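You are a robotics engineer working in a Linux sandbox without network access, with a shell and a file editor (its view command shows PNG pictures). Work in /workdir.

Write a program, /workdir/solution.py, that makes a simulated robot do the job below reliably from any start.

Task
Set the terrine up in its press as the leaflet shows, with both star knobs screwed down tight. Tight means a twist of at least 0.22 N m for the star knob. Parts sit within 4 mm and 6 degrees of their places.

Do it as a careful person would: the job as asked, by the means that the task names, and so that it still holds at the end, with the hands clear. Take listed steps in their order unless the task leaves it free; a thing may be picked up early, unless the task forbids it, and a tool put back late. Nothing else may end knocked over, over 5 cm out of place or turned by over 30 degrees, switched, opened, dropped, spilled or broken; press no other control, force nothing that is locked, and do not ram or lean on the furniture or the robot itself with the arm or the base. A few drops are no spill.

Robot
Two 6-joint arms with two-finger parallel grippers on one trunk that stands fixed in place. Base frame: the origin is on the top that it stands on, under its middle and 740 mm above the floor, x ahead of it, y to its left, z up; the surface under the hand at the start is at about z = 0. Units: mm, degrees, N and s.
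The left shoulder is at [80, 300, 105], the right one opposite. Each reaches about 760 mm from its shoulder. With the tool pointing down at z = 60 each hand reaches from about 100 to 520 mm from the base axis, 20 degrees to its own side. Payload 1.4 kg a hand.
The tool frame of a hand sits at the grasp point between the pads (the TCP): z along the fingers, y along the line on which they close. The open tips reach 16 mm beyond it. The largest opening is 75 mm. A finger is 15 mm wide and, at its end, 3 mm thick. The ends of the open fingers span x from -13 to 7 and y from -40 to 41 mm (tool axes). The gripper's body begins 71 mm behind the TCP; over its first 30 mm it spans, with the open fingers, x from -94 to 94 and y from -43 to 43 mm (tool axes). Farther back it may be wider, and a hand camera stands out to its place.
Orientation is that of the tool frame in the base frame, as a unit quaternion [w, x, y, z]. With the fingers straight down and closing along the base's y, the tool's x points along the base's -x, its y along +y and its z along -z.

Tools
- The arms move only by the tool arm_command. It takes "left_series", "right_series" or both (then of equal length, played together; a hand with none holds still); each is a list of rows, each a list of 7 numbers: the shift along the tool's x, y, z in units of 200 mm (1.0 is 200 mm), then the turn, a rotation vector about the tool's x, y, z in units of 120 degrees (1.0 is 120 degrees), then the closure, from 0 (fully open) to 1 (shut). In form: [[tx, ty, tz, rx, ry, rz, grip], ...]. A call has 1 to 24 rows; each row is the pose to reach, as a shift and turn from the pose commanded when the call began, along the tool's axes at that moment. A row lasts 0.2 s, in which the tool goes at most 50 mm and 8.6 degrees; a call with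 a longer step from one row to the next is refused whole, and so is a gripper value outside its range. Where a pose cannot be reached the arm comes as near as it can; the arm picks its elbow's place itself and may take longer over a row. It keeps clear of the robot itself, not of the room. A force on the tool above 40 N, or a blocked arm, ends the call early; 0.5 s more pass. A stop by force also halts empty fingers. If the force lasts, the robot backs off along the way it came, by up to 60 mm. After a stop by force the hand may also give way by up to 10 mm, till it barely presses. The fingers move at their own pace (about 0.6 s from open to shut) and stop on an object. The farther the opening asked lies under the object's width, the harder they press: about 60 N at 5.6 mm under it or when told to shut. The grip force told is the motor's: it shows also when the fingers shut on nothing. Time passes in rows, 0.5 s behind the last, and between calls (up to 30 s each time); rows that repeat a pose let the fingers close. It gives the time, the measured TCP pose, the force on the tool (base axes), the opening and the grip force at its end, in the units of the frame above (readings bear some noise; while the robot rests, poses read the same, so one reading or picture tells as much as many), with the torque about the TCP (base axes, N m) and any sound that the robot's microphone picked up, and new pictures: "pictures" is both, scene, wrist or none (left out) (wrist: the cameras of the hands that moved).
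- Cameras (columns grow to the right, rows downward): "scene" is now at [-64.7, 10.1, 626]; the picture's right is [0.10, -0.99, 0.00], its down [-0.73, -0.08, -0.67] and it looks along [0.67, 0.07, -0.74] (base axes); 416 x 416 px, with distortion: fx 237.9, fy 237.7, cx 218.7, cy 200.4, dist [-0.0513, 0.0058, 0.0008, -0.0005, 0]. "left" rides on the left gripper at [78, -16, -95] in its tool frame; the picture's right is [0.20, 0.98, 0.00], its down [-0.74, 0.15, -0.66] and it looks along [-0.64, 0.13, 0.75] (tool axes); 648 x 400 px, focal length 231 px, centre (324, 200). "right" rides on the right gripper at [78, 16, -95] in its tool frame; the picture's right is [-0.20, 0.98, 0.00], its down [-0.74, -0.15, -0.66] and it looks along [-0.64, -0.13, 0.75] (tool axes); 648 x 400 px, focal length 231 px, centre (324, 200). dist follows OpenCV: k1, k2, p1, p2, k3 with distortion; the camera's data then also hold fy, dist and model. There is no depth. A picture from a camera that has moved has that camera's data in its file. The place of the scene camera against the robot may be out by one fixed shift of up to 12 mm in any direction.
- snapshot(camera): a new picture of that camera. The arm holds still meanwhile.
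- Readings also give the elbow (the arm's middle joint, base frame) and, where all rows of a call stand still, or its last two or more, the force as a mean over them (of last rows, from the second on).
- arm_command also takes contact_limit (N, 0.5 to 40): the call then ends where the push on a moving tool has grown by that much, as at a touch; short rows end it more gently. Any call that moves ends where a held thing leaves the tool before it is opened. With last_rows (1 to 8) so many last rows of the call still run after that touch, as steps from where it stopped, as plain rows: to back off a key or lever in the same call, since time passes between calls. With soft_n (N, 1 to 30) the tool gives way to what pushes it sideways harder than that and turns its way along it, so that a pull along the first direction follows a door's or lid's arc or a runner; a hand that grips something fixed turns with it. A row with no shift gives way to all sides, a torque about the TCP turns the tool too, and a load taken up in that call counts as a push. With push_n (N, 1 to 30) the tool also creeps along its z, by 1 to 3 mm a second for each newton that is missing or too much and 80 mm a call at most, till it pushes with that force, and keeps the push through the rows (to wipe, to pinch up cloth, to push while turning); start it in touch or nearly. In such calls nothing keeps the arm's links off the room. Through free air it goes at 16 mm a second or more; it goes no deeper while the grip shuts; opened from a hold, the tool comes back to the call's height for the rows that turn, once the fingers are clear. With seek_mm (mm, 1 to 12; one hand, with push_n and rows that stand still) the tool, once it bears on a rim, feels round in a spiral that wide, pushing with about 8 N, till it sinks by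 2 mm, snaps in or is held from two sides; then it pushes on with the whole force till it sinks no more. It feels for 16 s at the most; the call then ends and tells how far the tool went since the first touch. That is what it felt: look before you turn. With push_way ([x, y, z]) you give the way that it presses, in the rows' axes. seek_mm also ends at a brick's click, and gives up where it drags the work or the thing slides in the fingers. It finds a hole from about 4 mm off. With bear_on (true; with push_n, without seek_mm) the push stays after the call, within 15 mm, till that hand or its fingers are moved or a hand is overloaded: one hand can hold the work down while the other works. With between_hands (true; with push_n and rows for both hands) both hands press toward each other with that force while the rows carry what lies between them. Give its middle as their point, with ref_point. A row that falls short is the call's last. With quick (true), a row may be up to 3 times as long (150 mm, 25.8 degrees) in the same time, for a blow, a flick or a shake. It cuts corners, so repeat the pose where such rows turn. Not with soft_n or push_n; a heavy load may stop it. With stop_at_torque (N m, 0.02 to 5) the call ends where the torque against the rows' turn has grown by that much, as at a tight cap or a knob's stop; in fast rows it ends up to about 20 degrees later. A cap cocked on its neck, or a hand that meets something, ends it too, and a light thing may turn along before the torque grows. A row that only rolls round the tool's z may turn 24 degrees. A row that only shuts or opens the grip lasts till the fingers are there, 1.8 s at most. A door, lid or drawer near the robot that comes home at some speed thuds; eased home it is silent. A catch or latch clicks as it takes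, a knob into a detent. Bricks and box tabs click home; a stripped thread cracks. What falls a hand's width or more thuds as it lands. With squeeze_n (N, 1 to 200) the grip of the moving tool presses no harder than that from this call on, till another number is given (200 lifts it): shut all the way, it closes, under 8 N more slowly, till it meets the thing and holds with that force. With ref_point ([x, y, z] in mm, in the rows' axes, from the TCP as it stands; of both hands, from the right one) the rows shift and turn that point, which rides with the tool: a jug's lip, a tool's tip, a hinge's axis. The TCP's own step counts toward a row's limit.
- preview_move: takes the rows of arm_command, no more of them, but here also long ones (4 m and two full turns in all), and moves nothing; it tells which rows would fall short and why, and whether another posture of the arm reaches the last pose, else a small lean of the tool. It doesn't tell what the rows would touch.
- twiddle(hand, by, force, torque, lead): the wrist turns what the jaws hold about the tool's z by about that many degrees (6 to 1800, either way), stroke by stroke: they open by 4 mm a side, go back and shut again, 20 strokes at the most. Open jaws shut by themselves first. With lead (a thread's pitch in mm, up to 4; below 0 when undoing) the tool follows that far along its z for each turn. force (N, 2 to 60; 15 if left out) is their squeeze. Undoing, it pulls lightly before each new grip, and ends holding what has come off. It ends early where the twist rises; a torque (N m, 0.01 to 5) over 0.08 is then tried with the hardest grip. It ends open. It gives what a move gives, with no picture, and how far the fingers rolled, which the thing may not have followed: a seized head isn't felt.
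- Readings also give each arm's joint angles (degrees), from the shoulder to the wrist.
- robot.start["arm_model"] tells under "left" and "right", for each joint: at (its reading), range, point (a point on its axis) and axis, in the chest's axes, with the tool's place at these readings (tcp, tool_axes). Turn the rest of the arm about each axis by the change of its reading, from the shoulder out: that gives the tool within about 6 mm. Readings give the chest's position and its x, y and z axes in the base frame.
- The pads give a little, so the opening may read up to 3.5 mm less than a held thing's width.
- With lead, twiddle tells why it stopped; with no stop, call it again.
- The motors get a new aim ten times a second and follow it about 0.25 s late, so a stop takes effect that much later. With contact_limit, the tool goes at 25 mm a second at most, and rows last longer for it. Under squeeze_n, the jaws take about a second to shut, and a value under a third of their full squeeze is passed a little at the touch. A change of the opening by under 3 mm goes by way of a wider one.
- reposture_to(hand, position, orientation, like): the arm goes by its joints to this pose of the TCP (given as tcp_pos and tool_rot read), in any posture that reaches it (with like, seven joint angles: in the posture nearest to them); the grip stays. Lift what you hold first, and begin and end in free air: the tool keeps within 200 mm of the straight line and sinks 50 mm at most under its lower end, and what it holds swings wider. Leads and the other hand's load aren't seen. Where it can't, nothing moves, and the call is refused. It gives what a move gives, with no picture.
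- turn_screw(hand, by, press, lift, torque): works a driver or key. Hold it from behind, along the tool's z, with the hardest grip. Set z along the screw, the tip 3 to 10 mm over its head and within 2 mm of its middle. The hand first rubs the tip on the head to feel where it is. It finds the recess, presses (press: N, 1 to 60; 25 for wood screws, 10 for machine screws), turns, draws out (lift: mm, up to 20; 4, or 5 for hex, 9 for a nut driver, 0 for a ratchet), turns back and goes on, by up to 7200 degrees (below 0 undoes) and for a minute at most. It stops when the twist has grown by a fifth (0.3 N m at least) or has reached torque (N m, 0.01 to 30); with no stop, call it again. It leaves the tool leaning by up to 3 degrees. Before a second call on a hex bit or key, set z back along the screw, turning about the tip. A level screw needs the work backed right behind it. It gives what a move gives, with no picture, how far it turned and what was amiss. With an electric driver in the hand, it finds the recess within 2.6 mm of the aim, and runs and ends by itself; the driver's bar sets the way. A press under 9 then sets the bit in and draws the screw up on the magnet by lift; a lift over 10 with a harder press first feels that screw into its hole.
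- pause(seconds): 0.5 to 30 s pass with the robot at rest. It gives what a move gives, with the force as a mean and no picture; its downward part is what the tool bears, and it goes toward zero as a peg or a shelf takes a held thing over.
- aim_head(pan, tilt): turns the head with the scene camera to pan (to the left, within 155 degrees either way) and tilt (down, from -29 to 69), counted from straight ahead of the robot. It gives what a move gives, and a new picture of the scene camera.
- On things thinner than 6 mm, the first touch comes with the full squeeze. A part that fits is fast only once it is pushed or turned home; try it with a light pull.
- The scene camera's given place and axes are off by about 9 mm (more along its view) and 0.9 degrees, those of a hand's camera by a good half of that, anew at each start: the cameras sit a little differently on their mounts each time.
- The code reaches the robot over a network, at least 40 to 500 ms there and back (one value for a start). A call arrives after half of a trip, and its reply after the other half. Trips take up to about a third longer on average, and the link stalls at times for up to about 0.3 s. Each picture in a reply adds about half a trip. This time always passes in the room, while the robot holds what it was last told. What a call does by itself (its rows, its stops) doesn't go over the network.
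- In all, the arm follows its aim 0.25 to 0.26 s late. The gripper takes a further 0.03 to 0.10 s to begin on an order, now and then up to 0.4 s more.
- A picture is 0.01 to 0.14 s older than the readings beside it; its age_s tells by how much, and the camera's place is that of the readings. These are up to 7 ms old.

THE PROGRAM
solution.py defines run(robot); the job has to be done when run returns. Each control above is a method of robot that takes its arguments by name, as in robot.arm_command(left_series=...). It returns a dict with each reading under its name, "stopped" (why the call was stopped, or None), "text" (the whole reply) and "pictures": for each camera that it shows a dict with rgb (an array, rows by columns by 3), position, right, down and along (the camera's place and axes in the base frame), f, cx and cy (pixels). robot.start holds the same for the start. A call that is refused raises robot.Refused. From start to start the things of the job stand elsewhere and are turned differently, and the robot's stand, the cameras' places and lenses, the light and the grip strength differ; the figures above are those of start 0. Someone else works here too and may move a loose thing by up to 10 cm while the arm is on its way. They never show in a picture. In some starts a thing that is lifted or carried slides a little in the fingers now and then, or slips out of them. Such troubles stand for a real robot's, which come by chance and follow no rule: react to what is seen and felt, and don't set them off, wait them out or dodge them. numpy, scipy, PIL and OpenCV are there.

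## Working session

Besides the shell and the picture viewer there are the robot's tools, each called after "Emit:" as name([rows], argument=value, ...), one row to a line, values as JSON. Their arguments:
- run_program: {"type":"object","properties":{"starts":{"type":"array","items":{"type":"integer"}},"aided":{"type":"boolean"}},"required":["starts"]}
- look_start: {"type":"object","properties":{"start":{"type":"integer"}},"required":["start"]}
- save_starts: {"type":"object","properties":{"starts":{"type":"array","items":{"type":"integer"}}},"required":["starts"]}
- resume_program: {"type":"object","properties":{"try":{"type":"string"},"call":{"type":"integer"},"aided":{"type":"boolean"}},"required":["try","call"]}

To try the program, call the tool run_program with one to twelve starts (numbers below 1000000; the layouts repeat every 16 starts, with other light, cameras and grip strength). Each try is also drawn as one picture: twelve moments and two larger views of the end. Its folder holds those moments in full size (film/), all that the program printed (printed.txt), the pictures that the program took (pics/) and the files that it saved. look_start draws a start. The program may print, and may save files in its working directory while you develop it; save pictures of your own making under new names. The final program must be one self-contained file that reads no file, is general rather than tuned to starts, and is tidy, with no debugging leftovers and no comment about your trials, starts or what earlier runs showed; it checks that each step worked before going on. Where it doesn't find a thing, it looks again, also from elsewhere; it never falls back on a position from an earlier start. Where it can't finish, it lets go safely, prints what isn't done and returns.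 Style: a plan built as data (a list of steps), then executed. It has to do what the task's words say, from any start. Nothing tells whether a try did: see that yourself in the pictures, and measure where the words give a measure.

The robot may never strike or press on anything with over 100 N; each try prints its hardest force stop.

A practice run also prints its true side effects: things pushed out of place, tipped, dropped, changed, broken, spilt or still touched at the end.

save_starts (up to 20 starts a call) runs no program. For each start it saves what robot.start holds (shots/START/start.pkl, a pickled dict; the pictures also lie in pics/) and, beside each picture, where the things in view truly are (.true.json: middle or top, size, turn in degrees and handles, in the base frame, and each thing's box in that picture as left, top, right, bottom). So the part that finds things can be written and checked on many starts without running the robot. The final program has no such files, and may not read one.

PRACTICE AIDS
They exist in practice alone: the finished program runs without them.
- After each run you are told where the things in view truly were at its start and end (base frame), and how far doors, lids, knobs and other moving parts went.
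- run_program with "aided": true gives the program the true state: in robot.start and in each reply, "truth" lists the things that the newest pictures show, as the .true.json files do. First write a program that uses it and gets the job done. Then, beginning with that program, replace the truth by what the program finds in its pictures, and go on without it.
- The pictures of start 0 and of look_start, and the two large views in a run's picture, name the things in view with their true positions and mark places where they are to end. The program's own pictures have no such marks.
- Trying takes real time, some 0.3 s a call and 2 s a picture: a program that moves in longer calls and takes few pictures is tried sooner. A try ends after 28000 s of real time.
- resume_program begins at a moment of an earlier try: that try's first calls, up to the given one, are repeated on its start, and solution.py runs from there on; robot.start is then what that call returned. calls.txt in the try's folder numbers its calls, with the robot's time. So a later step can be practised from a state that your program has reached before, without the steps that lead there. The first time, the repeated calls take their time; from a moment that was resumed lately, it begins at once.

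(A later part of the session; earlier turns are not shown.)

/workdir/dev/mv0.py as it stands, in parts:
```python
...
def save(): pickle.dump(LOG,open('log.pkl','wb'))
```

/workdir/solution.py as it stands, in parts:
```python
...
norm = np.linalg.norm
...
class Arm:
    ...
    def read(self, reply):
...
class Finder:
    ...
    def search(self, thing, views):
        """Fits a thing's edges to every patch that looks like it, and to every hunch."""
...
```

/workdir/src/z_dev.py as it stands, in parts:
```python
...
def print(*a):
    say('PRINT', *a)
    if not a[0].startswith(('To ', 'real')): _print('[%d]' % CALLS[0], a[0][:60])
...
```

Emit:
run_program(starts=[130,131,132,133,134,135,136,137,138,139,140,141], aided=false)

```text
start 130: the program ran to its end; ended at 1220 s after 437 calls; force stops 0; side effects: none; picture: runs/030_start130/film.png
truly, at the start (base frame, mm): terrine press middle [365.0, 39.0, 67.0], turned -95.0 degrees; drip tray middle [256.0, 421.0, 10.0], turned 109.0 degrees; terrine mould middle [410.0, 237.0, 30.0], turned -3.0 degrees; pressing plate middle [551.0, -223.0, 18.0], turned 6.0 degrees; bridge bar middle [172.0, 99.0, 6.0], turned 59.0 degrees; pusher block middle [451.0, -135.0, 20.0], turned 77.0 degrees; pusher block middle [314.0, -217.0, 20.0], turned -86.0 degrees; star knob middle [499.0, 23.0, 12.0], turned -34.0 degrees; star knob middle [273.0, -160.0, 12.0], turned -144.0 degrees; tart shell middle [357.0, -387.0, 12.0], turned 124.0 degrees; salmon cone middle [463.0, -418.0, 49.0], turned 90.0 degrees; tart shell middle [277.0, -387.0, 12.0], turned 90.0 degrees; pastry tray middle [317.0, -427.0, 6.0], turned -90.0 degrees; salmon cone middle [463.0, -482.0, 49.0], turned 90.0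 degrees; tart shell middle [357.0, -467.0, 12.0], turned 141.0 degrees; cone stand middle [495.0, -450.0, 15.0], turned -90.0 degrees
truly, at the end (base frame, mm): terrine press middle [365.0, 39.0, 67.0], turned -95.0 degrees; drip tray middle [364.0, 38.0, 21.0], turned -96.0 degrees; terrine mould middle [365.0, 38.0, 45.0], turned -96.0 degrees; pressing plate middle [364.0, 38.0, 78.0], turned 84.0 degrees; bridge bar middle [365.0, 38.0, 116.0], turned 85.0 degrees; pusher block middle [359.0, -11.0, 90.0], turned 70.0 degrees; pusher block middle [369.0, 85.0, 90.0], turned 13.0 degrees; star knob middle [376.0, 156.0, 134.0], turned 17.0 degrees; star knob middle [354.0, -79.0, 134.0], turned -64.0 degrees
To place the block: the block is not where it was thought to be.
The terrine is in its press and both knobs are tight.

start 131: the program ran to its end; ended at 1386 s after 472 calls; force stops 0; side effects: none; picture: runs/030_start131/film.png
truly, at the start (base frame, mm): terrine press middle [490.0, 87.0, 67.0], turned 92.0 degrees; drip tray middle [277.0, 238.0, 10.0], turned 16.0 degrees; terrine mould middle [570.0, 393.0, 30.0], turned 38.0 degrees; pressing plate middle [534.0, -308.0, 18.0], turned -35.0 degrees; bridge bar middle [342.0, 8.0, 6.0], turned 88.0 degrees; pusher block middle [353.0, -265.0, 20.0], turned -168.0 degrees; pusher block middle [265.0, 5.0, 20.0], turned 16.0 degrees; star knob middle [218.0, -110.0, 12.0], turned 35.0 degrees; star knob middle [270.0, -205.0, 12.0], turned 23.0 degrees; tart shell middle [357.0, -387.0, 12.0], turned 124.0 degrees; salmon cone middle [463.0, -418.0, 49.0], turned 90.0 degrees; tart shell middle [277.0, -387.0, 12.0], turned 90.0 degrees; pastry tray middle [317.0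, -427.0, 6.0], turned -90.0 degrees; salmon cone middle [463.0, -482.0, 49.0], turned 90.0 degrees; tart shell middle [357.0, -467.0, 12.0], turned 141.0 degrees; cone stand middle [495.0, -450.0, 15.0], turned -90.0 degrees
truly, at the end (base frame, mm): terrine press middle [490.0, 87.0, 67.0], turned 92.0 degrees; drip tray middle [490.0, 86.0, 21.0], turned -88.0 degrees; terrine mould middle [491.0, 87.0, 45.0], turned -88.0 degrees; pressing plate middle [490.0, 86.0, 78.0], turned -88.0 degrees; bridge bar middle [490.0, 88.0, 116.0], turned 92.0 degrees; pusher block middle [492.0, 38.0, 90.0], turned -76.0 degrees; pusher block middle [488.0, 135.0, 90.0], turned 48.0 degrees; star knob middle [485.0, 205.0, 134.0], turned 103.0 degrees; star knob middle [495.0, -31.0, 134.0], turned 99.0 degrees
To place the mould: the left arm stopped: stopped in row 8 (left hand): the held thing left the tool; the commanded pose is now the measured one.
To place the mould: the mould is not where it was thought to be.
The terrine is in its press and both knobs are tight.

start 132: the program ran to its end; ended at 1150 s after 420 calls; force stops 0; side effects: none; picture: runs/030_start132/film.png
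truly, at the start (base frame, mm): terrine press middle [393.0, -66.0, 67.0], turned -91.0 degrees; drip tray middle [380.0, 241.0, 10.0], turned 95.0 degrees; terrine mould middle [648.0, 221.0, 30.0], turned -77.0 degrees; pressing plate middle [562.0, -437.0, 18.0], turned 131.0 degrees; bridge bar middle [186.0, -124.0, 6.0], turned 49.0 degrees; pusher block middle [345.0, -372.0, 20.0], turned -35.0 degrees; pusher block middle [251.0, -301.0, 20.0], turned 34.0 degrees; star knob middle [375.0, -271.0, 12.0], turned -27.0 degrees; star knob middle [468.0, -321.0, 12.0], turned -49.0 degrees; tart shell middle [357.0, -537.0, 12.0], turned 124.0 degrees; salmon cone middle [463.0, -568.0, 49.0], turned 90.0 degrees; tart shell middle [277.0, -537.0, 12.0], turned 90.0 degrees; avocado cone middle [527.0, -568.0, 49.0], turned 90.0 degrees; pastry tray middle [317.0, -577.0, 6.0], turned -90.0 degrees; pump spout middle [405.0, 602.0, 36.0], turned -90.0 degrees; cone stand middle [495.0, -600.0, 15.0], turned -90.0 degrees
truly, at the end (base frame, mm): terrine press middle [393.0, -66.0, 67.0], turned -91.0 degrees; drip tray middle [393.0, -67.0, 21.0], turned 89.0 degrees; terrine mould middle [392.0, -66.0, 45.0], turned 89.0 degrees; pressing plate middle [391.0, -66.0, 78.0], turned -91.0 degrees; bridge bar middle [393.0, -66.0, 116.0], turned 89.0 degrees; pusher block middle [390.0, -115.0, 90.0], turned 25.0 degrees; pusher block middle [391.0, -19.0, 90.0], turned 153.0 degrees; star knob middle [391.0, -184.0, 134.0], turned 22.0 degrees; star knob middle [395.0, 52.0, 134.0], turned -86.0 degrees
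The terrine is in its press and both knobs are tight.

start 133: the program ran to its end; ended at 1204 s after 402 calls; force stops 0; side effects: none; picture: runs/030_start133/film.png
truly, at the start (base frame, mm): terrine press middle [297.0, -34.0, 67.0], turned -171.0 degrees; drip tray middle [472.0, 339.0, 10.0], turned -90.0 degrees; terrine mould middle [600.0, 422.0, 30.0], turned 68.0 degrees; pressing plate middle [599.0, -249.0, 18.0], turned -55.0 degrees; bridge bar middle [211.0, 220.0, 6.0], turned 84.0 degrees; pusher block middle [408.0, 97.0, 20.0], turned -130.0 degrees; pusher block middle [456.0, 81.0, 20.0], turned -79.0 degrees; star knob middle [507.0, 157.0, 12.0], turned 29.0 degrees; star knob middle [351.0, -176.0, 12.0], turned -3.0 degrees; salmon cone middle [463.0, -368.0, 49.0], turned 90.0 degrees; tart shell middle [357.0, -337.0, 12.0], turned 124.0 degrees; avocado cone middle [527.0, -368.0, 49.0], turned 90.0 degrees; salmon cone middle [463.0, -432.0, 49.0], turned 90.0 degrees; pastry tray middle [317.0, -377.0, 6.0], turned -90.0 degrees; tart shell middle [277.0, -337.0, 12.0], turned 90.0 degrees; tart shell middle [357.0, -417.0, 12.0], turned 141.0 degrees
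truly, at the end (base frame, mm): terrine press middle [297.0, -34.0, 67.0], turned -171.0 degrees; drip tray middle [298.0, -35.0, 21.0], turned 9.0 degrees; terrine mould middle [296.0, -34.0, 45.0], turned 9.0 degrees; pressing plate middle [296.0, -35.0, 78.0], turned 10.0 degrees; bridge bar middle [297.0, -34.0, 116.0], turned 9.0 degrees; pusher block middle [249.0, -44.0, 90.0], turned -75.0 degrees; pusher block middle [343.0, -26.0, 90.0], turned -84.0 degrees; star knob middle [180.0, -52.0, 134.0], turned -70.0 degrees; star knob middle [414.0, -16.0, 134.0], turned -36.0 degrees
The terrine is in its press and both knobs are tight.

start 134: the program ran to its end; ended at 1098 s after 412 calls; force stops 0; side effects: none; picture: runs/030_start134/film.png
truly, at the start (base frame, mm): terrine press middle [352.0, 148.0, 67.0], turned -106.0 degrees; drip tray middle [195.0, 441.0, 10.0], turned 96.0 degrees; terrine mould middle [577.0, 431.0, 30.0], turned -157.0 degrees; pressing plate middle [463.0, -209.0, 18.0], turned 125.0 degrees; bridge bar middle [205.0, 126.0, 6.0], turned -95.0 degrees; pusher block middle [77.0, -23.0, 20.0], turned -50.0 degrees; pusher block middle [367.0, -55.0, 20.0], turned 45.0 degrees; star knob middle [116.0, 113.0, 12.0], turned 179.0 degrees; star knob middle [343.0, -186.0, 12.0], turned 11.0 degrees; salmon cone middle [413.0, -368.0, 49.0], turned 90.0 degrees; avocado cone middle [477.0, -368.0, 49.0], turned 90.0 degrees; tart shell middle [307.0, -337.0, 12.0], turned 124.0 degrees; salmon cone middle [413.0, -432.0, 49.0], turned 90.0 degrees; cone stand middle [445.0, -400.0, 15.0], turned -90.0 degrees; avocado cone middle [477.0, -432.0, 49.0], turned 90.0 degrees; tart shell middle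 [307.0, -417.0, 12.0], turned 141.0 degrees
truly, at the end (base frame, mm): terrine press middle [352.0, 148.0, 67.0], turned -106.0 degrees; drip tray middle [352.0, 148.0, 21.0], turned -106.0 degrees; terrine mould middle [352.0, 148.0, 45.0], turned 74.0 degrees; pressing plate middle [352.0, 148.0, 78.0], turned -106.0 degrees; bridge bar middle [353.0, 148.0, 116.0], turned -106.0 degrees; pusher block middle [366.0, 194.0, 90.0], turned 26.0 degrees; pusher block middle [339.0, 102.0, 90.0], turned 59.0 degrees; star knob middle [320.0, 35.0, 134.0], turned -76.0 degrees; star knob middle [385.0, 262.0, 134.0], turned 103.0 degrees; tart shell middle [227.0, -417.0, 12.0], turned 107.0 degrees; tart shell middle [227.0, -337.0, 12.0], turned 90.0 degrees
The terrine is in its press and both knobs are tight.

start 135: the program ran to its end; ended at 1312 s after 487 calls; force stops 0; side effects: none; picture: runs/030_start135/film.png
truly, at the start (base frame, mm): terrine press middle [458.0, 21.0, 67.0], turned 90.0 degrees; drip tray middle [305.0, 319.0, 10.0], turned 152.0 degrees; terrine mould middle [494.0, 326.0, 30.0], turned -64.0 degrees; pressing plate middle [449.0, -224.0, 18.0], turned -76.0 degrees; bridge bar middle [264.0, 11.0, 6.0], turned 90.0 degrees; pusher block middle [345.0, 3.0, 20.0], turned -41.0 degrees; pusher block middle [290.0, -263.0, 20.0], turned 35.0 degrees; star knob middle [345.0, 82.0, 12.0], turned -4.0 degrees; star knob middle [184.0, -98.0, 12.0], turned -113.0 degrees; tart shell middle [357.0, -387.0, 12.0], turned 124.0 degrees; salmon cone middle [463.0, -418.0, 49.0], turned 90.0 degrees; tart shell middle [277.0, -387.0, 12.0], turned 90.0 degrees; pastry tray middle [317.0, -427.0, 6.0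], turned -90.0 degrees; salmon cone middle [463.0, -482.0, 49.0], turned 90.0 degrees; tart shell middle [357.0, -467.0, 12.0], turned 141.0 degrees; cone stand middle [495.0, -450.0, 15.0], turned -90.0 degrees
truly, at the end (base frame, mm): terrine press middle [457.0, 21.0, 67.0], turned 90.0 degrees; drip tray middle [459.0, 19.0, 21.0], turned 90.0 degrees; terrine mould middle [458.0, 20.0, 45.0], turned -90.0 degrees; pressing plate middle [457.0, 21.0, 78.0], turned -90.0 degrees; bridge bar middle [457.0, 20.0, 116.0], turned 90.0 degrees; pusher block middle [458.0, -27.0, 90.0], turned -57.0 degrees; pusher block middle [457.0, 68.0, 90.0], turned 20.0 degrees; star knob middle [457.0, -97.0, 134.0], turned -8.0 degrees; star knob middle [457.0, 139.0, 134.0], turned -52.0 degrees
To place the block: the block is not where it was thought to be.
To place the bar: the bar has slid in the fingers.
The terrine is in its press and both knobs are tight.

start 136: the program ran to its end; ended at 1249 s after 438 calls; force stops 0; side effects: none; picture: runs/030_start136/film.png
truly, at the start (base frame, mm): terrine press middle [403.0, 102.0, 67.0], turned 163.0 degrees; drip tray middle [264.0, 340.0, 10.0], turned 165.0 degrees; terrine mould middle [579.0, 355.0, 30.0], turned 167.0 degrees; pressing plate middle [465.0, -287.0, 18.0], turned -95.0 degrees; bridge bar middle [203.0, -53.0, 6.0], turned -95.0 degrees; pusher block middle [380.0, -125.0, 20.0], turned 6.0 degrees; pusher block middle [382.0, -226.0, 20.0], turned 88.0 degrees; star knob middle [173.0, -238.0, 12.0], turned 75.0 degrees; star knob middle [597.0, -257.0, 12.0], turned 16.0 degrees; tart shell middle [357.0, -387.0, 12.0], turned 124.0 degrees; salmon cone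 middle [463.0, -418.0, 49.0], turned 90.0 degrees; tart shell middle [277.0, -387.0, 12.0], turned 90.0 degrees; pastry tray middle [317.0, -427.0, 6.0], turned -90.0 degrees; salmon cone middle [463.0, -482.0, 49.0], turned 90.0 degrees; tart shell middle [357.0, -467.0, 12.0], turned 141.0 degrees; cone stand middle [495.0, -450.0, 15.0], turned -90.0 degrees
truly, at the end (base frame, mm): terrine press middle [404.0, 103.0, 67.0], turned 163.0 degrees; drip tray middle [403.0, 103.0, 21.0], turned 163.0 degrees; terrine mould middle [404.0, 103.0, 45.0], turned 163.0 degrees; pressing plate middle [402.0, 103.0, 78.0], turned -17.0 degrees; bridge bar middle [403.0, 103.0, 116.0], turned -17.0 degrees; pusher block middle [355.0, 116.0, 90.0], turned 78.0 degrees; pusher block middle [447.0, 89.0, 90.0], turned 40.0 degrees; star knob middle [291.0, 138.0, 134.0], turned 149.0 degrees; star knob middle [516.0, 69.0, 134.0], turned 29.0 degrees
To place the plate: the plate is not where it was thought to be.
The terrine is in its press and both knobs are tight.

start 137: the program ran to its end; ended at 1467 s after 487 calls; force stops 0; side effects: none; picture: runs/030_start137/film.png
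truly, at the start (base frame, mm): terrine press middle [313.0, 117.0, 67.0], turned -88.0 degrees; drip tray middle [232.0, 411.0, 10.0], turned -1.0 degrees; terrine mould middle [421.0, 465.0, 30.0], turned 97.0 degrees; pressing plate middle [398.0, -177.0, 18.0], turned -91.0 degrees; bridge bar middle [127.0, 98.0, 6.0], turned -67.0 degrees; pusher block middle [336.0, -85.0, 20.0], turned 135.0 degrees; pusher block middle [153.0, -232.0, 20.0], turned 118.0 degrees; star knob middle [74.0, -89.0, 12.0], turned 32.0 degrees; star knob middle [258.0, -140.0, 12.0], turned 58.0 degrees; avocado cone middle [427.0, -368.0, 49.0], turned 90.0 degrees; salmon cone middle [363.0, -368.0, 49.0], turned 90.0 degrees; cone stand middle [395.0, -400.0, 15.0], turned -90.0 degrees; avocado cone middle [427.0, -432.0, 49.0], turned 90.0 degrees; salmon cone middle [363.0, -432.0, 49.0], turned 90.0 degrees; tart shell middle [257.0, -337.0, 12.0], turned 124.0 degrees; tart shell middle [257.0, -417.0, 12.0], turned 141.0 degrees
truly, at the end (base frame, mm): terrine press middle [314.0, 117.0, 67.0], turned -88.0 degrees; drip tray middle [314.0, 116.0, 21.0], turned -89.0 degrees; terrine mould middle [314.0, 117.0, 45.0], turned -89.0 degrees; pressing plate middle [313.0, 116.0, 78.0], turned -88.0 degrees; bridge bar middle [314.0, 117.0, 116.0], turned -88.0 degrees; pusher block middle [311.0, 165.0, 90.0], turned 166.0 degrees; pusher block middle [314.0, 69.0, 90.0], turned -75.0 degrees; star knob middle [317.0, -1.0, 134.0], turned 136.0 degrees; star knob middle [311.0, 235.0, 134.0], turned 50.0 degrees; tart shell middle [177.0, -417.0, 12.0], turned 107.0 degrees; tart shell middle [177.0, -337.0, 12.0], turned 90.0 degrees
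To place the bar: the bar does not go in.
The terrine is in its press and both knobs are tight.

start 138: the program ran to its end; ended at 1100 s after 400 calls; force stops 0; side effects: none; picture: runs/030_start138/film.png
truly, at the start (base frame, mm): terrine press middle [295.0, -148.0, 67.0], turned -162.0 degrees; drip tray middle [384.0, 273.0, 10.0], turned -101.0 degrees; terrine mould middle [504.0, 262.0, 30.0], turned -99.0 degrees; pressing plate middle [510.0, -348.0, 18.0], turned -84.0 degrees; bridge bar middle [258.0, 196.0, 6.0], turned -91.0 degrees; pusher block middle [499.0, -124.0, 20.0], turned 0.0 degrees; pusher block middle [350.0, -300.0, 20.0], turned 78.0 degrees; star knob middle [296.0, -328.0, 12.0], turned 100.0 degrees; star knob middle [433.0, 60.0, 12.0], turned 167.0 degrees; tart shell middle [357.0, -487.0, 12.0], turned 124.0 degrees; salmon cone middle [463.0, -518.0, 49.0], turned 90.0 degrees; tart shell middle [277.0, -487.0, 12.0], turned 90.0 degrees; avocado cone middle [527.0, -518.0, 49.0], turned 90.0 degrees; pastry tray middle [317.0, -527.0, 6.0], turned -90.0 degrees; cone stand middle [495.0, -550.0, 15.0], turned -90.0 degrees; tart shell middle [357.0, -567.0, 12.0], turned 141.0 degrees
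truly, at the end (base frame, mm): terrine press middle [295.0, -148.0, 67.0], turned -162.0 degrees; drip tray middle [294.0, -148.0, 21.0], turned 18.0 degrees; terrine mould middle [295.0, -150.0, 45.0], turned -162.0 degrees; pressing plate middle [294.0, -151.0, 78.0], turned 18.0 degrees; bridge bar middle [295.0, -149.0, 116.0], turned -162.0 degrees; pusher block middle [247.0, -164.0, 90.0], turned 111.0 degrees; star knob middle [183.0, -185.0, 134.0], turned 117.0 degrees; star knob middle [407.0, -111.0, 134.0], turned 142.0 degrees
The terrine is in its press and both knobs are tight.

start 139: the program ran to its end; ended at 1138 s after 393 calls; force stops 0; side effects: none; picture: runs/030_start139/film.png
truly, at the start (base frame, mm): terrine press middle [322.0, -58.0, 67.0], turned -90.0 degrees; drip tray middle [326.0, 310.0, 10.0], turned -73.0 degrees; terrine mould middle [557.0, 285.0, 30.0], turned -93.0 degrees; pressing plate middle [442.0, -367.0, 18.0], turned -78.0 degrees; bridge bar middle [162.0, 43.0, 6.0], turned 92.0 degrees; pusher block middle [339.0, -258.0, 20.0], turned -24.0 degrees; pusher block middle [459.0, -76.0, 20.0], turned 101.0 degrees; star knob middle [465.0, -134.0, 12.0], turned 119.0 degrees; star knob middle [357.0, -359.0, 12.0], turned -98.0 degrees; salmon cone middle [413.0, -518.0, 49.0], turned 90.0 degrees; tart shell middle [307.0, -487.0, 12.0], turned 124.0 degrees; avocado cone middle [477.0, -518.0, 49.0], turned 90.0 degrees; cone stand middle [445.0, -550.0, 15.0], turned -90.0 degrees; pastry tray middle [267.0, -527.0, 6.0], turned -90.0 degrees; salmon cone middle [413.0, -582.0, 49.0], turned 90.0 degrees; avocado cone middle [477.0, -582.0, 49.0], turned 90.0 degrees
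truly, at the end (base frame, mm): terrine press middle [321.0, -58.0, 67.0], turned -90.0 degrees; drip tray middle [322.0, -58.0, 21.0], turned -90.0 degrees; terrine mould middle [321.0, -58.0, 45.0], turned -90.0 degrees; pressing plate middle [320.0, -59.0, 78.0], turned 90.0 degrees; bridge bar middle [321.0, -59.0, 116.0], turned 90.0 degrees; pusher block middle [320.0, -11.0, 90.0], turned 6.0 degrees; pusher block middle [319.0, -107.0, 90.0], turned 71.0 degrees; star knob middle [322.0, -176.0, 134.0], turned 98.0 degrees; star knob middle [320.0, 60.0, 134.0], turned -37.0 degrees; tart shell middle [227.0, -487.0, 12.0], turned 90.0 degrees; tart shell middle [227.0, -567.0, 12.0], turned 107.0 degrees
The terrine is in its press and both knobs are tight.

start 140: the program ran to its end; ended at 1311 s after 453 calls; force stops 0; side effects: none; picture: runs/030_start140/film.png
truly, at the start (base frame, mm): terrine press middle [404.0, 83.0, 67.0], turned -92.0 degrees; drip tray middle [228.0, 351.0, 10.0], turned 132.0 degrees; terrine mould middle [531.0, 273.0, 30.0], turned 93.0 degrees; pressing plate middle [492.0, -226.0, 18.0], turned 95.0 degrees; bridge bar middle [294.0, 86.0, 6.0], turned -87.0 degrees; pusher block middle [427.0, -137.0, 20.0], turned 171.0 degrees; pusher block middle [231.0, -92.0, 20.0], turned -70.0 degrees; star knob middle [157.0, 109.0, 12.0], turned 148.0 degrees; star knob middle [201.0, -200.0, 12.0], turned -172.0 degrees; tart shell middle [357.0, -387.0, 12.0], turned 124.0 degrees; salmon cone middle [463.0, -418.0, 49.0], turned 90.0 degrees; tart shell middle [277.0, -387.0, 12.0], turned 90.0 degrees; pastry tray middle [317.0, -427.0, 6.0], turned -90.0 degrees; salmon cone middle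 [463.0, -482.0, 49.0], turned 90.0 degrees; tart shell middle [357.0, -467.0, 12.0], turned 141.0 degrees; cone stand middle [495.0, -450.0, 15.0], turned -90.0 degrees
truly, at the end (base frame, mm): terrine press middle [404.0, 83.0, 67.0], turned -92.0 degrees; drip tray middle [404.0, 81.0, 21.0], turned 88.0 degrees; terrine mould middle [403.0, 82.0, 45.0], turned -92.0 degrees; pressing plate middle [403.0, 83.0, 78.0], turned 88.0 degrees; bridge bar middle [405.0, 82.0, 116.0], turned 88.0 degrees; pusher block middle [401.0, 34.0, 90.0], turned -175.0 degrees; pusher block middle [406.0, 132.0, 90.0], turned -72.0 degrees; star knob middle [400.0, -35.0, 134.0], turned 117.0 degrees; star knob middle [409.0, 201.0, 134.0], turned -167.0 degrees
The terrine is in its press and both knobs are tight.

start 141: the program ran to its end; ended at 1351 s after 445 calls; force stops 0; side effects: none; picture: runs/030_start141/film.png
truly, at the start (base frame, mm): terrine press middle [383.0, -185.0, 67.0], turned -99.0 degrees; drip tray middle [210.0, 97.0, 10.0], turned 139.0 degrees; terrine mould middle [563.0, 175.0, 30.0], turned -87.0 degrees; pressing plate middle [468.0, -436.0, 18.0], turned 173.0 degrees; bridge bar middle [254.0, -149.0, 6.0], turned -88.0 degrees; pusher block middle [502.0, -331.0, 20.0], turned -109.0 degrees; pusher block middle [491.0, -165.0, 20.0], turned 14.0 degrees; star knob middle [157.0, -109.0, 12.0], turned -172.0 degrees; star knob middle [278.0, -438.0, 12.0], turned 72.0 degrees; pump spout middle [405.0, 552.0, 36.0], turned -90.0 degrees; terrine press leaflet middle [680.0, -147.0, 133.0], turned -91.0 degrees; tart shell middle [357.0, -587.0, 12.0], turned 124.0 degrees; tart shell middle [277.0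, -587.0, 12.0], turned 90.0 degrees; salmon cone middle [463.0, -618.0, 49.0], turned 90.0 degrees; drying block middle [405.0, 630.0, 10.0], turned -90.0 degrees; avocado cone middle [527.0, -618.0, 49.0], turned 90.0 degrees
truly, at the end (base frame, mm): terrine press middle [382.0, -185.0, 67.0], turned -99.0 degrees; drip tray middle [383.0, -184.0, 21.0], turned 81.0 degrees; terrine mould middle [383.0, -184.0, 45.0], turned -99.0 degrees; pressing plate middle [382.0, -185.0, 78.0], turned -99.0 degrees; bridge bar middle [382.0, -184.0, 116.0], turned -99.0 degrees; pusher block middle [373.0, -233.0, 90.0], turned -88.0 degrees; pusher block middle [388.0, -138.0, 90.0], turned 65.0 degrees; star knob middle [400.0, -68.0, 134.0], turned 168.0 degrees; star knob middle [364.0, -302.0, 134.0], turned 38.0 degrees
To place the tray: the tray has slid in the fingers.
To place the mould: the mould is not where it was thought to be.
The terrine is in its press and both knobs are tight.
```

```bash
cd /workdir; cat > /tmp/o.py <<'EOF'
import numpy as np
D={130:((365,39,-95),(364,38),(365,38),(364,38),(365,38),[(359,-11),(369,85)]),
131:((490,87,92),(490,86),(491,87),(490,86),(490,88),[(492,38),(488,135)]),
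132:((393,-66,-91),(393,-67),(392,-66),(391,-66),(393,-66),[(390,-115),(391,-19)]),
133:((297,-34,-171),(298,-35),(296,-34),(296,-35),(297,-34),[(249,-44),(343,-26)]),
134:((352,148,-106),(352,148),(352,148),(352,148),(353,148),[(366,194),(339,102)]),
135:((457,21,90),(459,19),(458,20),(457,21),(457,20),[(458,-27),(457,68)]),
136:((404,103,163),(403,103),(404,103),(402,103),(403,103),[(355,116),(447,89)]),
137:((314,117,-88),(314,116),(314,117),(313,116),(314,117),[(311,165),(314,69)]),
138:((295,-148,-162),(294,-148),(295,-150),(294,-151),(295,-149),[(247,-164)]),
139:((321,-58,-90),(322,-58),(321,-58),(320,-59),(321,-59),[(320,-11),(319,-107)]),
140:((404,83,-92),(404,81),(403,82),(403,83),(405,82),[(401,34),(406,132)]),
141:((382,-185,-99),(383,-184),(383,-184),(382,-185),(382,-184),[(373,-233),(388,-138)])}
import re
RX=float(re.search(r'RING_X[^=\n]*=\s*(.*)',open('/workdir/solution.py').read()).group(1).split(',')[-1].split('#')[0]) if 0 else 48
for s,(p,*r,b) in D.items():
    c=np.array(p[:2]);u=np.array([np.cos(np.radians(p[2])),np.sin(np.radians(p[2]))])
    print(s,[round(float(np.linalg.norm(np.array(x)-c)),1) for x in r],[round(float(min(np.linalg.norm(np.array(x)-c-k*RX*u) for k in(-1,1))),1) for x in b])
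EOF
grep -n "RING_X.*=" solution.py | head -2; python3 /tmp/o.py; cat src/[a-i]_*.py | cmp - solution.py && echo same; ls runs/030_start138 runs/030_start138/film | head -30
```

```text
299:STUD_X, STUD_TOP, RING_X = 118.1, 133.7, 48.0
130 [1.4, 1.0, 1.4, 1.0] [2.8, 1.8]
131 [1.0, 1.0, 1.0, 1.0] [1.1, 0.3]
132 [1.0, 1.0, 2.0, 0.0] [2.4, 3.0]
133 [1.4, 1.0, 1.4, 0.0] [2.6, 1.5]
134 [0.0, 0.0, 0.0, 1.0] [0.8, 0.3]
135 [2.8, 1.4, 0.0, 1.0] [1.0, 1.0]
136 [1.0, 0.0, 2.0, 1.0] [3.3, 2.9]
137 [1.0, 0.0, 1.4, 0.0] [1.3, 1.7]
138 [1.0, 2.0, 3.2, 1.0] [2.6]
139 [1.0, 0.0, 1.4, 1.0] [1.4, 2.2]
140 [2.0, 1.4, 1.0, 1.4] [1.7, 1.1]
141 [1.4, 1.4, 0.0, 1.0] [1.6, 1.6]
same
runs/030_start138:
calls.txt
film
film.png
pics
printed.txt
solution.py

runs/030_start138/film:
00_0s.png
01_46s.png
02_86s.png
03_124s.png
04_182s.png
05_253s.png
06_353s.png
07_486s.png
08_679s.png
09_797s.png
10_939s.png
11_1100s.png
```

View /workdir/runs/030_start138/film.png

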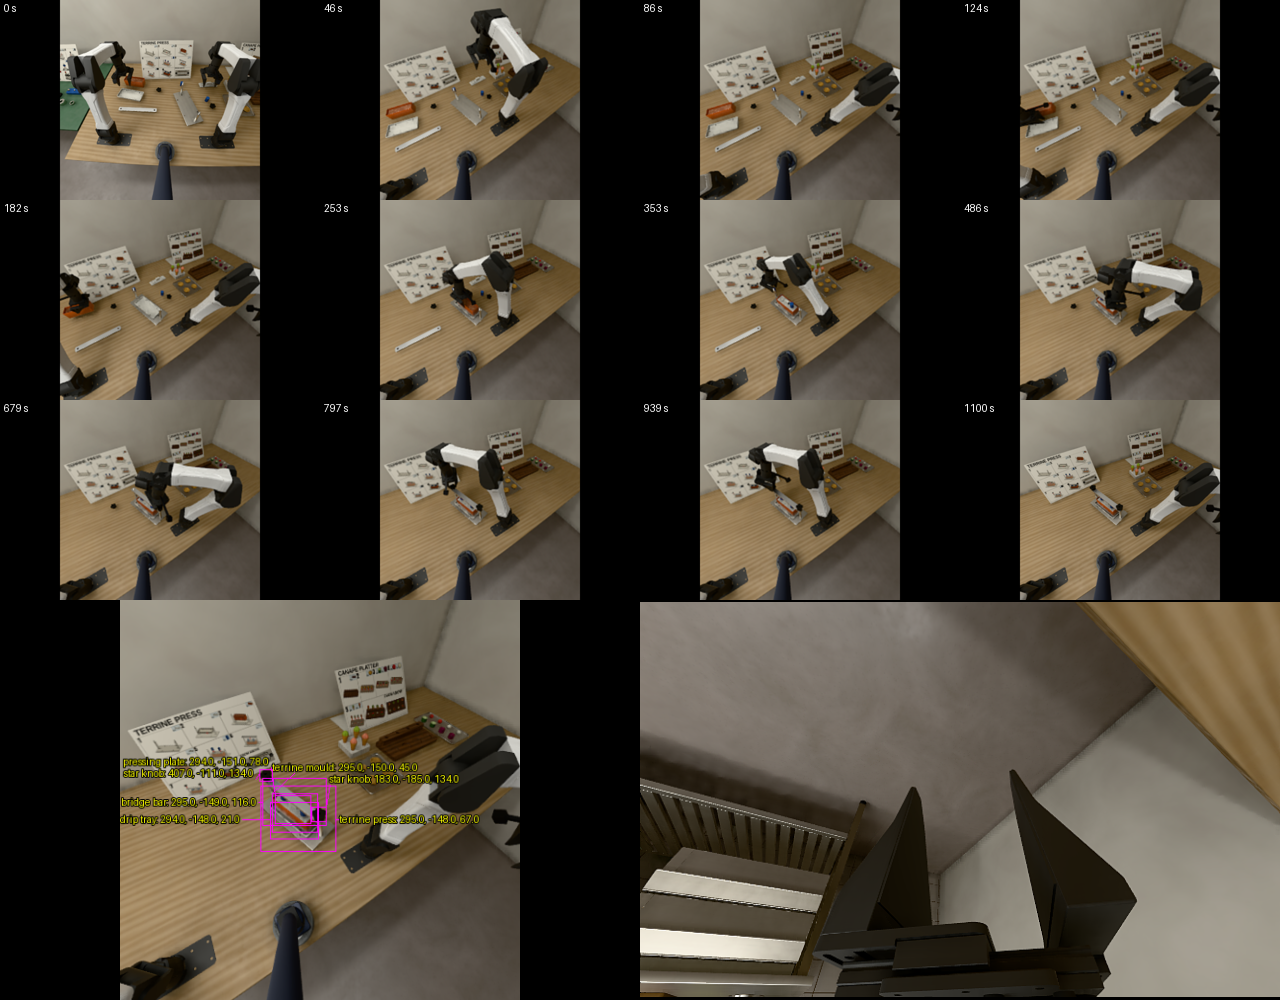

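```bash
cd /workdir; ls runs/030_start138/pics/*.png | tail -22 | xargs -n1 basename | tr '\n' ' '; ./py - <<'EOF'
import glob
from PIL import Image
F=sorted(glob.glob('/workdir/runs/030_start138/pics/*.png'))
pick=[F[i] for i in (-20,-17,-14,-9,-6,-3)]
im=Image.new('RGB',(648*2,400*3))
for k,f in enumerate(pick): im.paste(Image.open(f).convert('RGB').resize((648,400)),(648*(k%2),400*(k//2)))
im.save('/workdir/v/end138.png'); print([f.split('/')[-1] for f in pick])
EOF
```

```text
209_right.png 211_right.png 219_right.png 221_right.png 223_right.png 232_right.png 234_right.png 236_right.png 243_right.png 245_right.png 247_right.png 259_right.png 261_right.png 263_right.png 343_right.png 345_right.png 352_right.png 354_right.png 356_right.png 370_right.png 372_right.png 374_right.png ['219_right.png', '232_right.png', '243_right.png', '263_right.png', '352_right.png', '370_right.png']
```

View /workdir/v/end138.png

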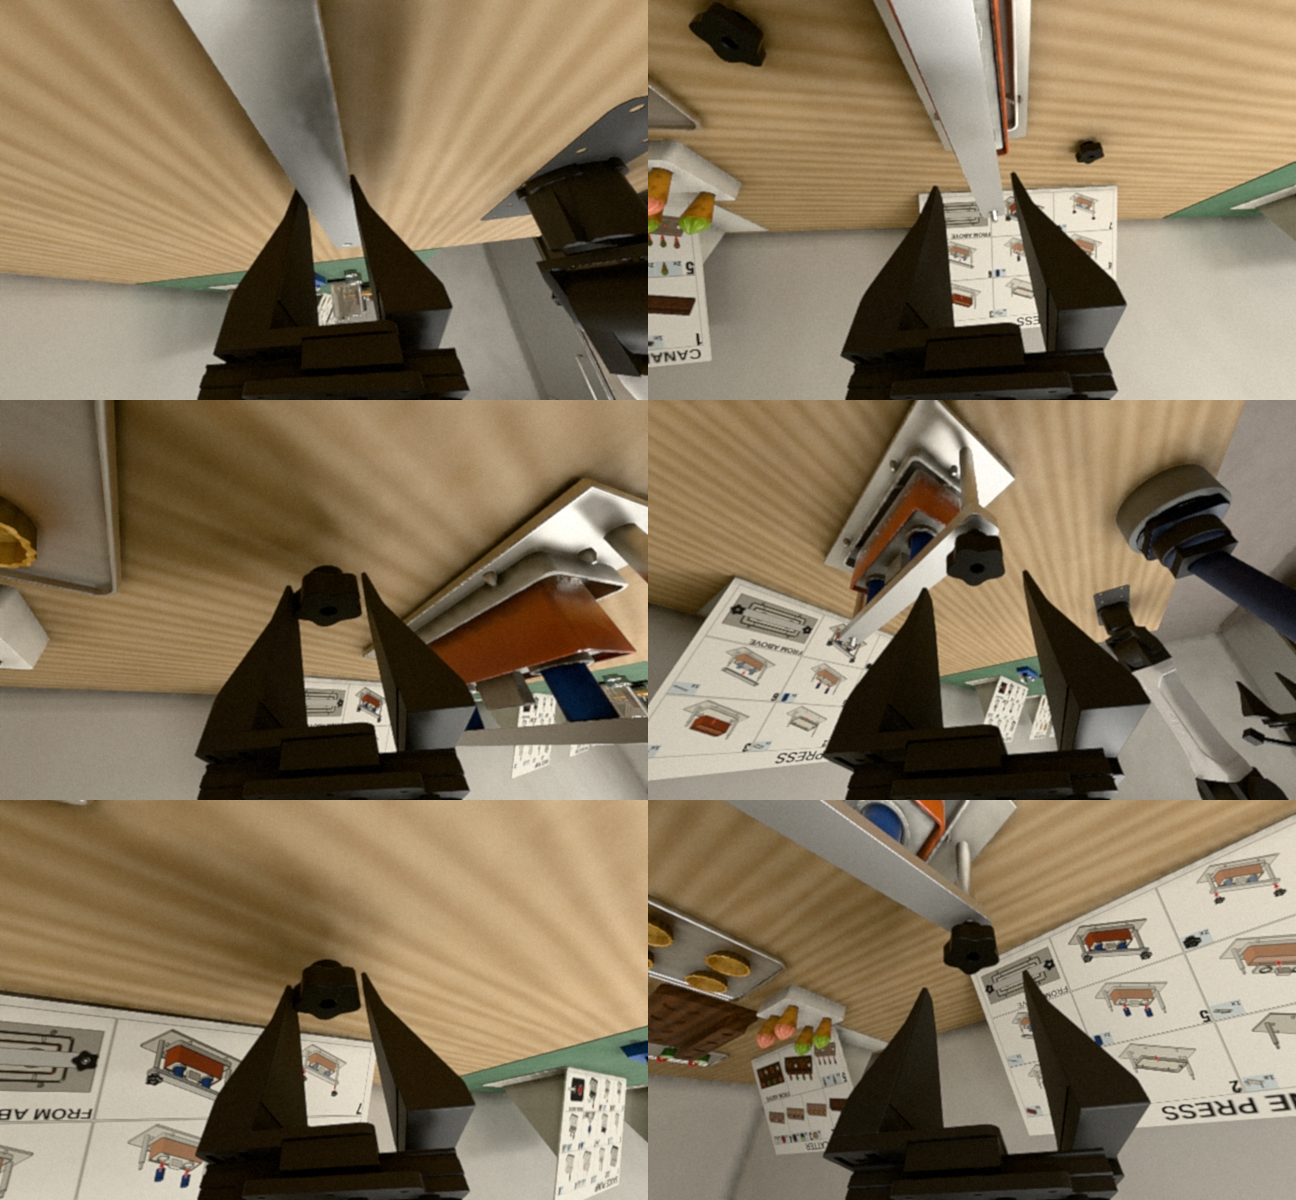

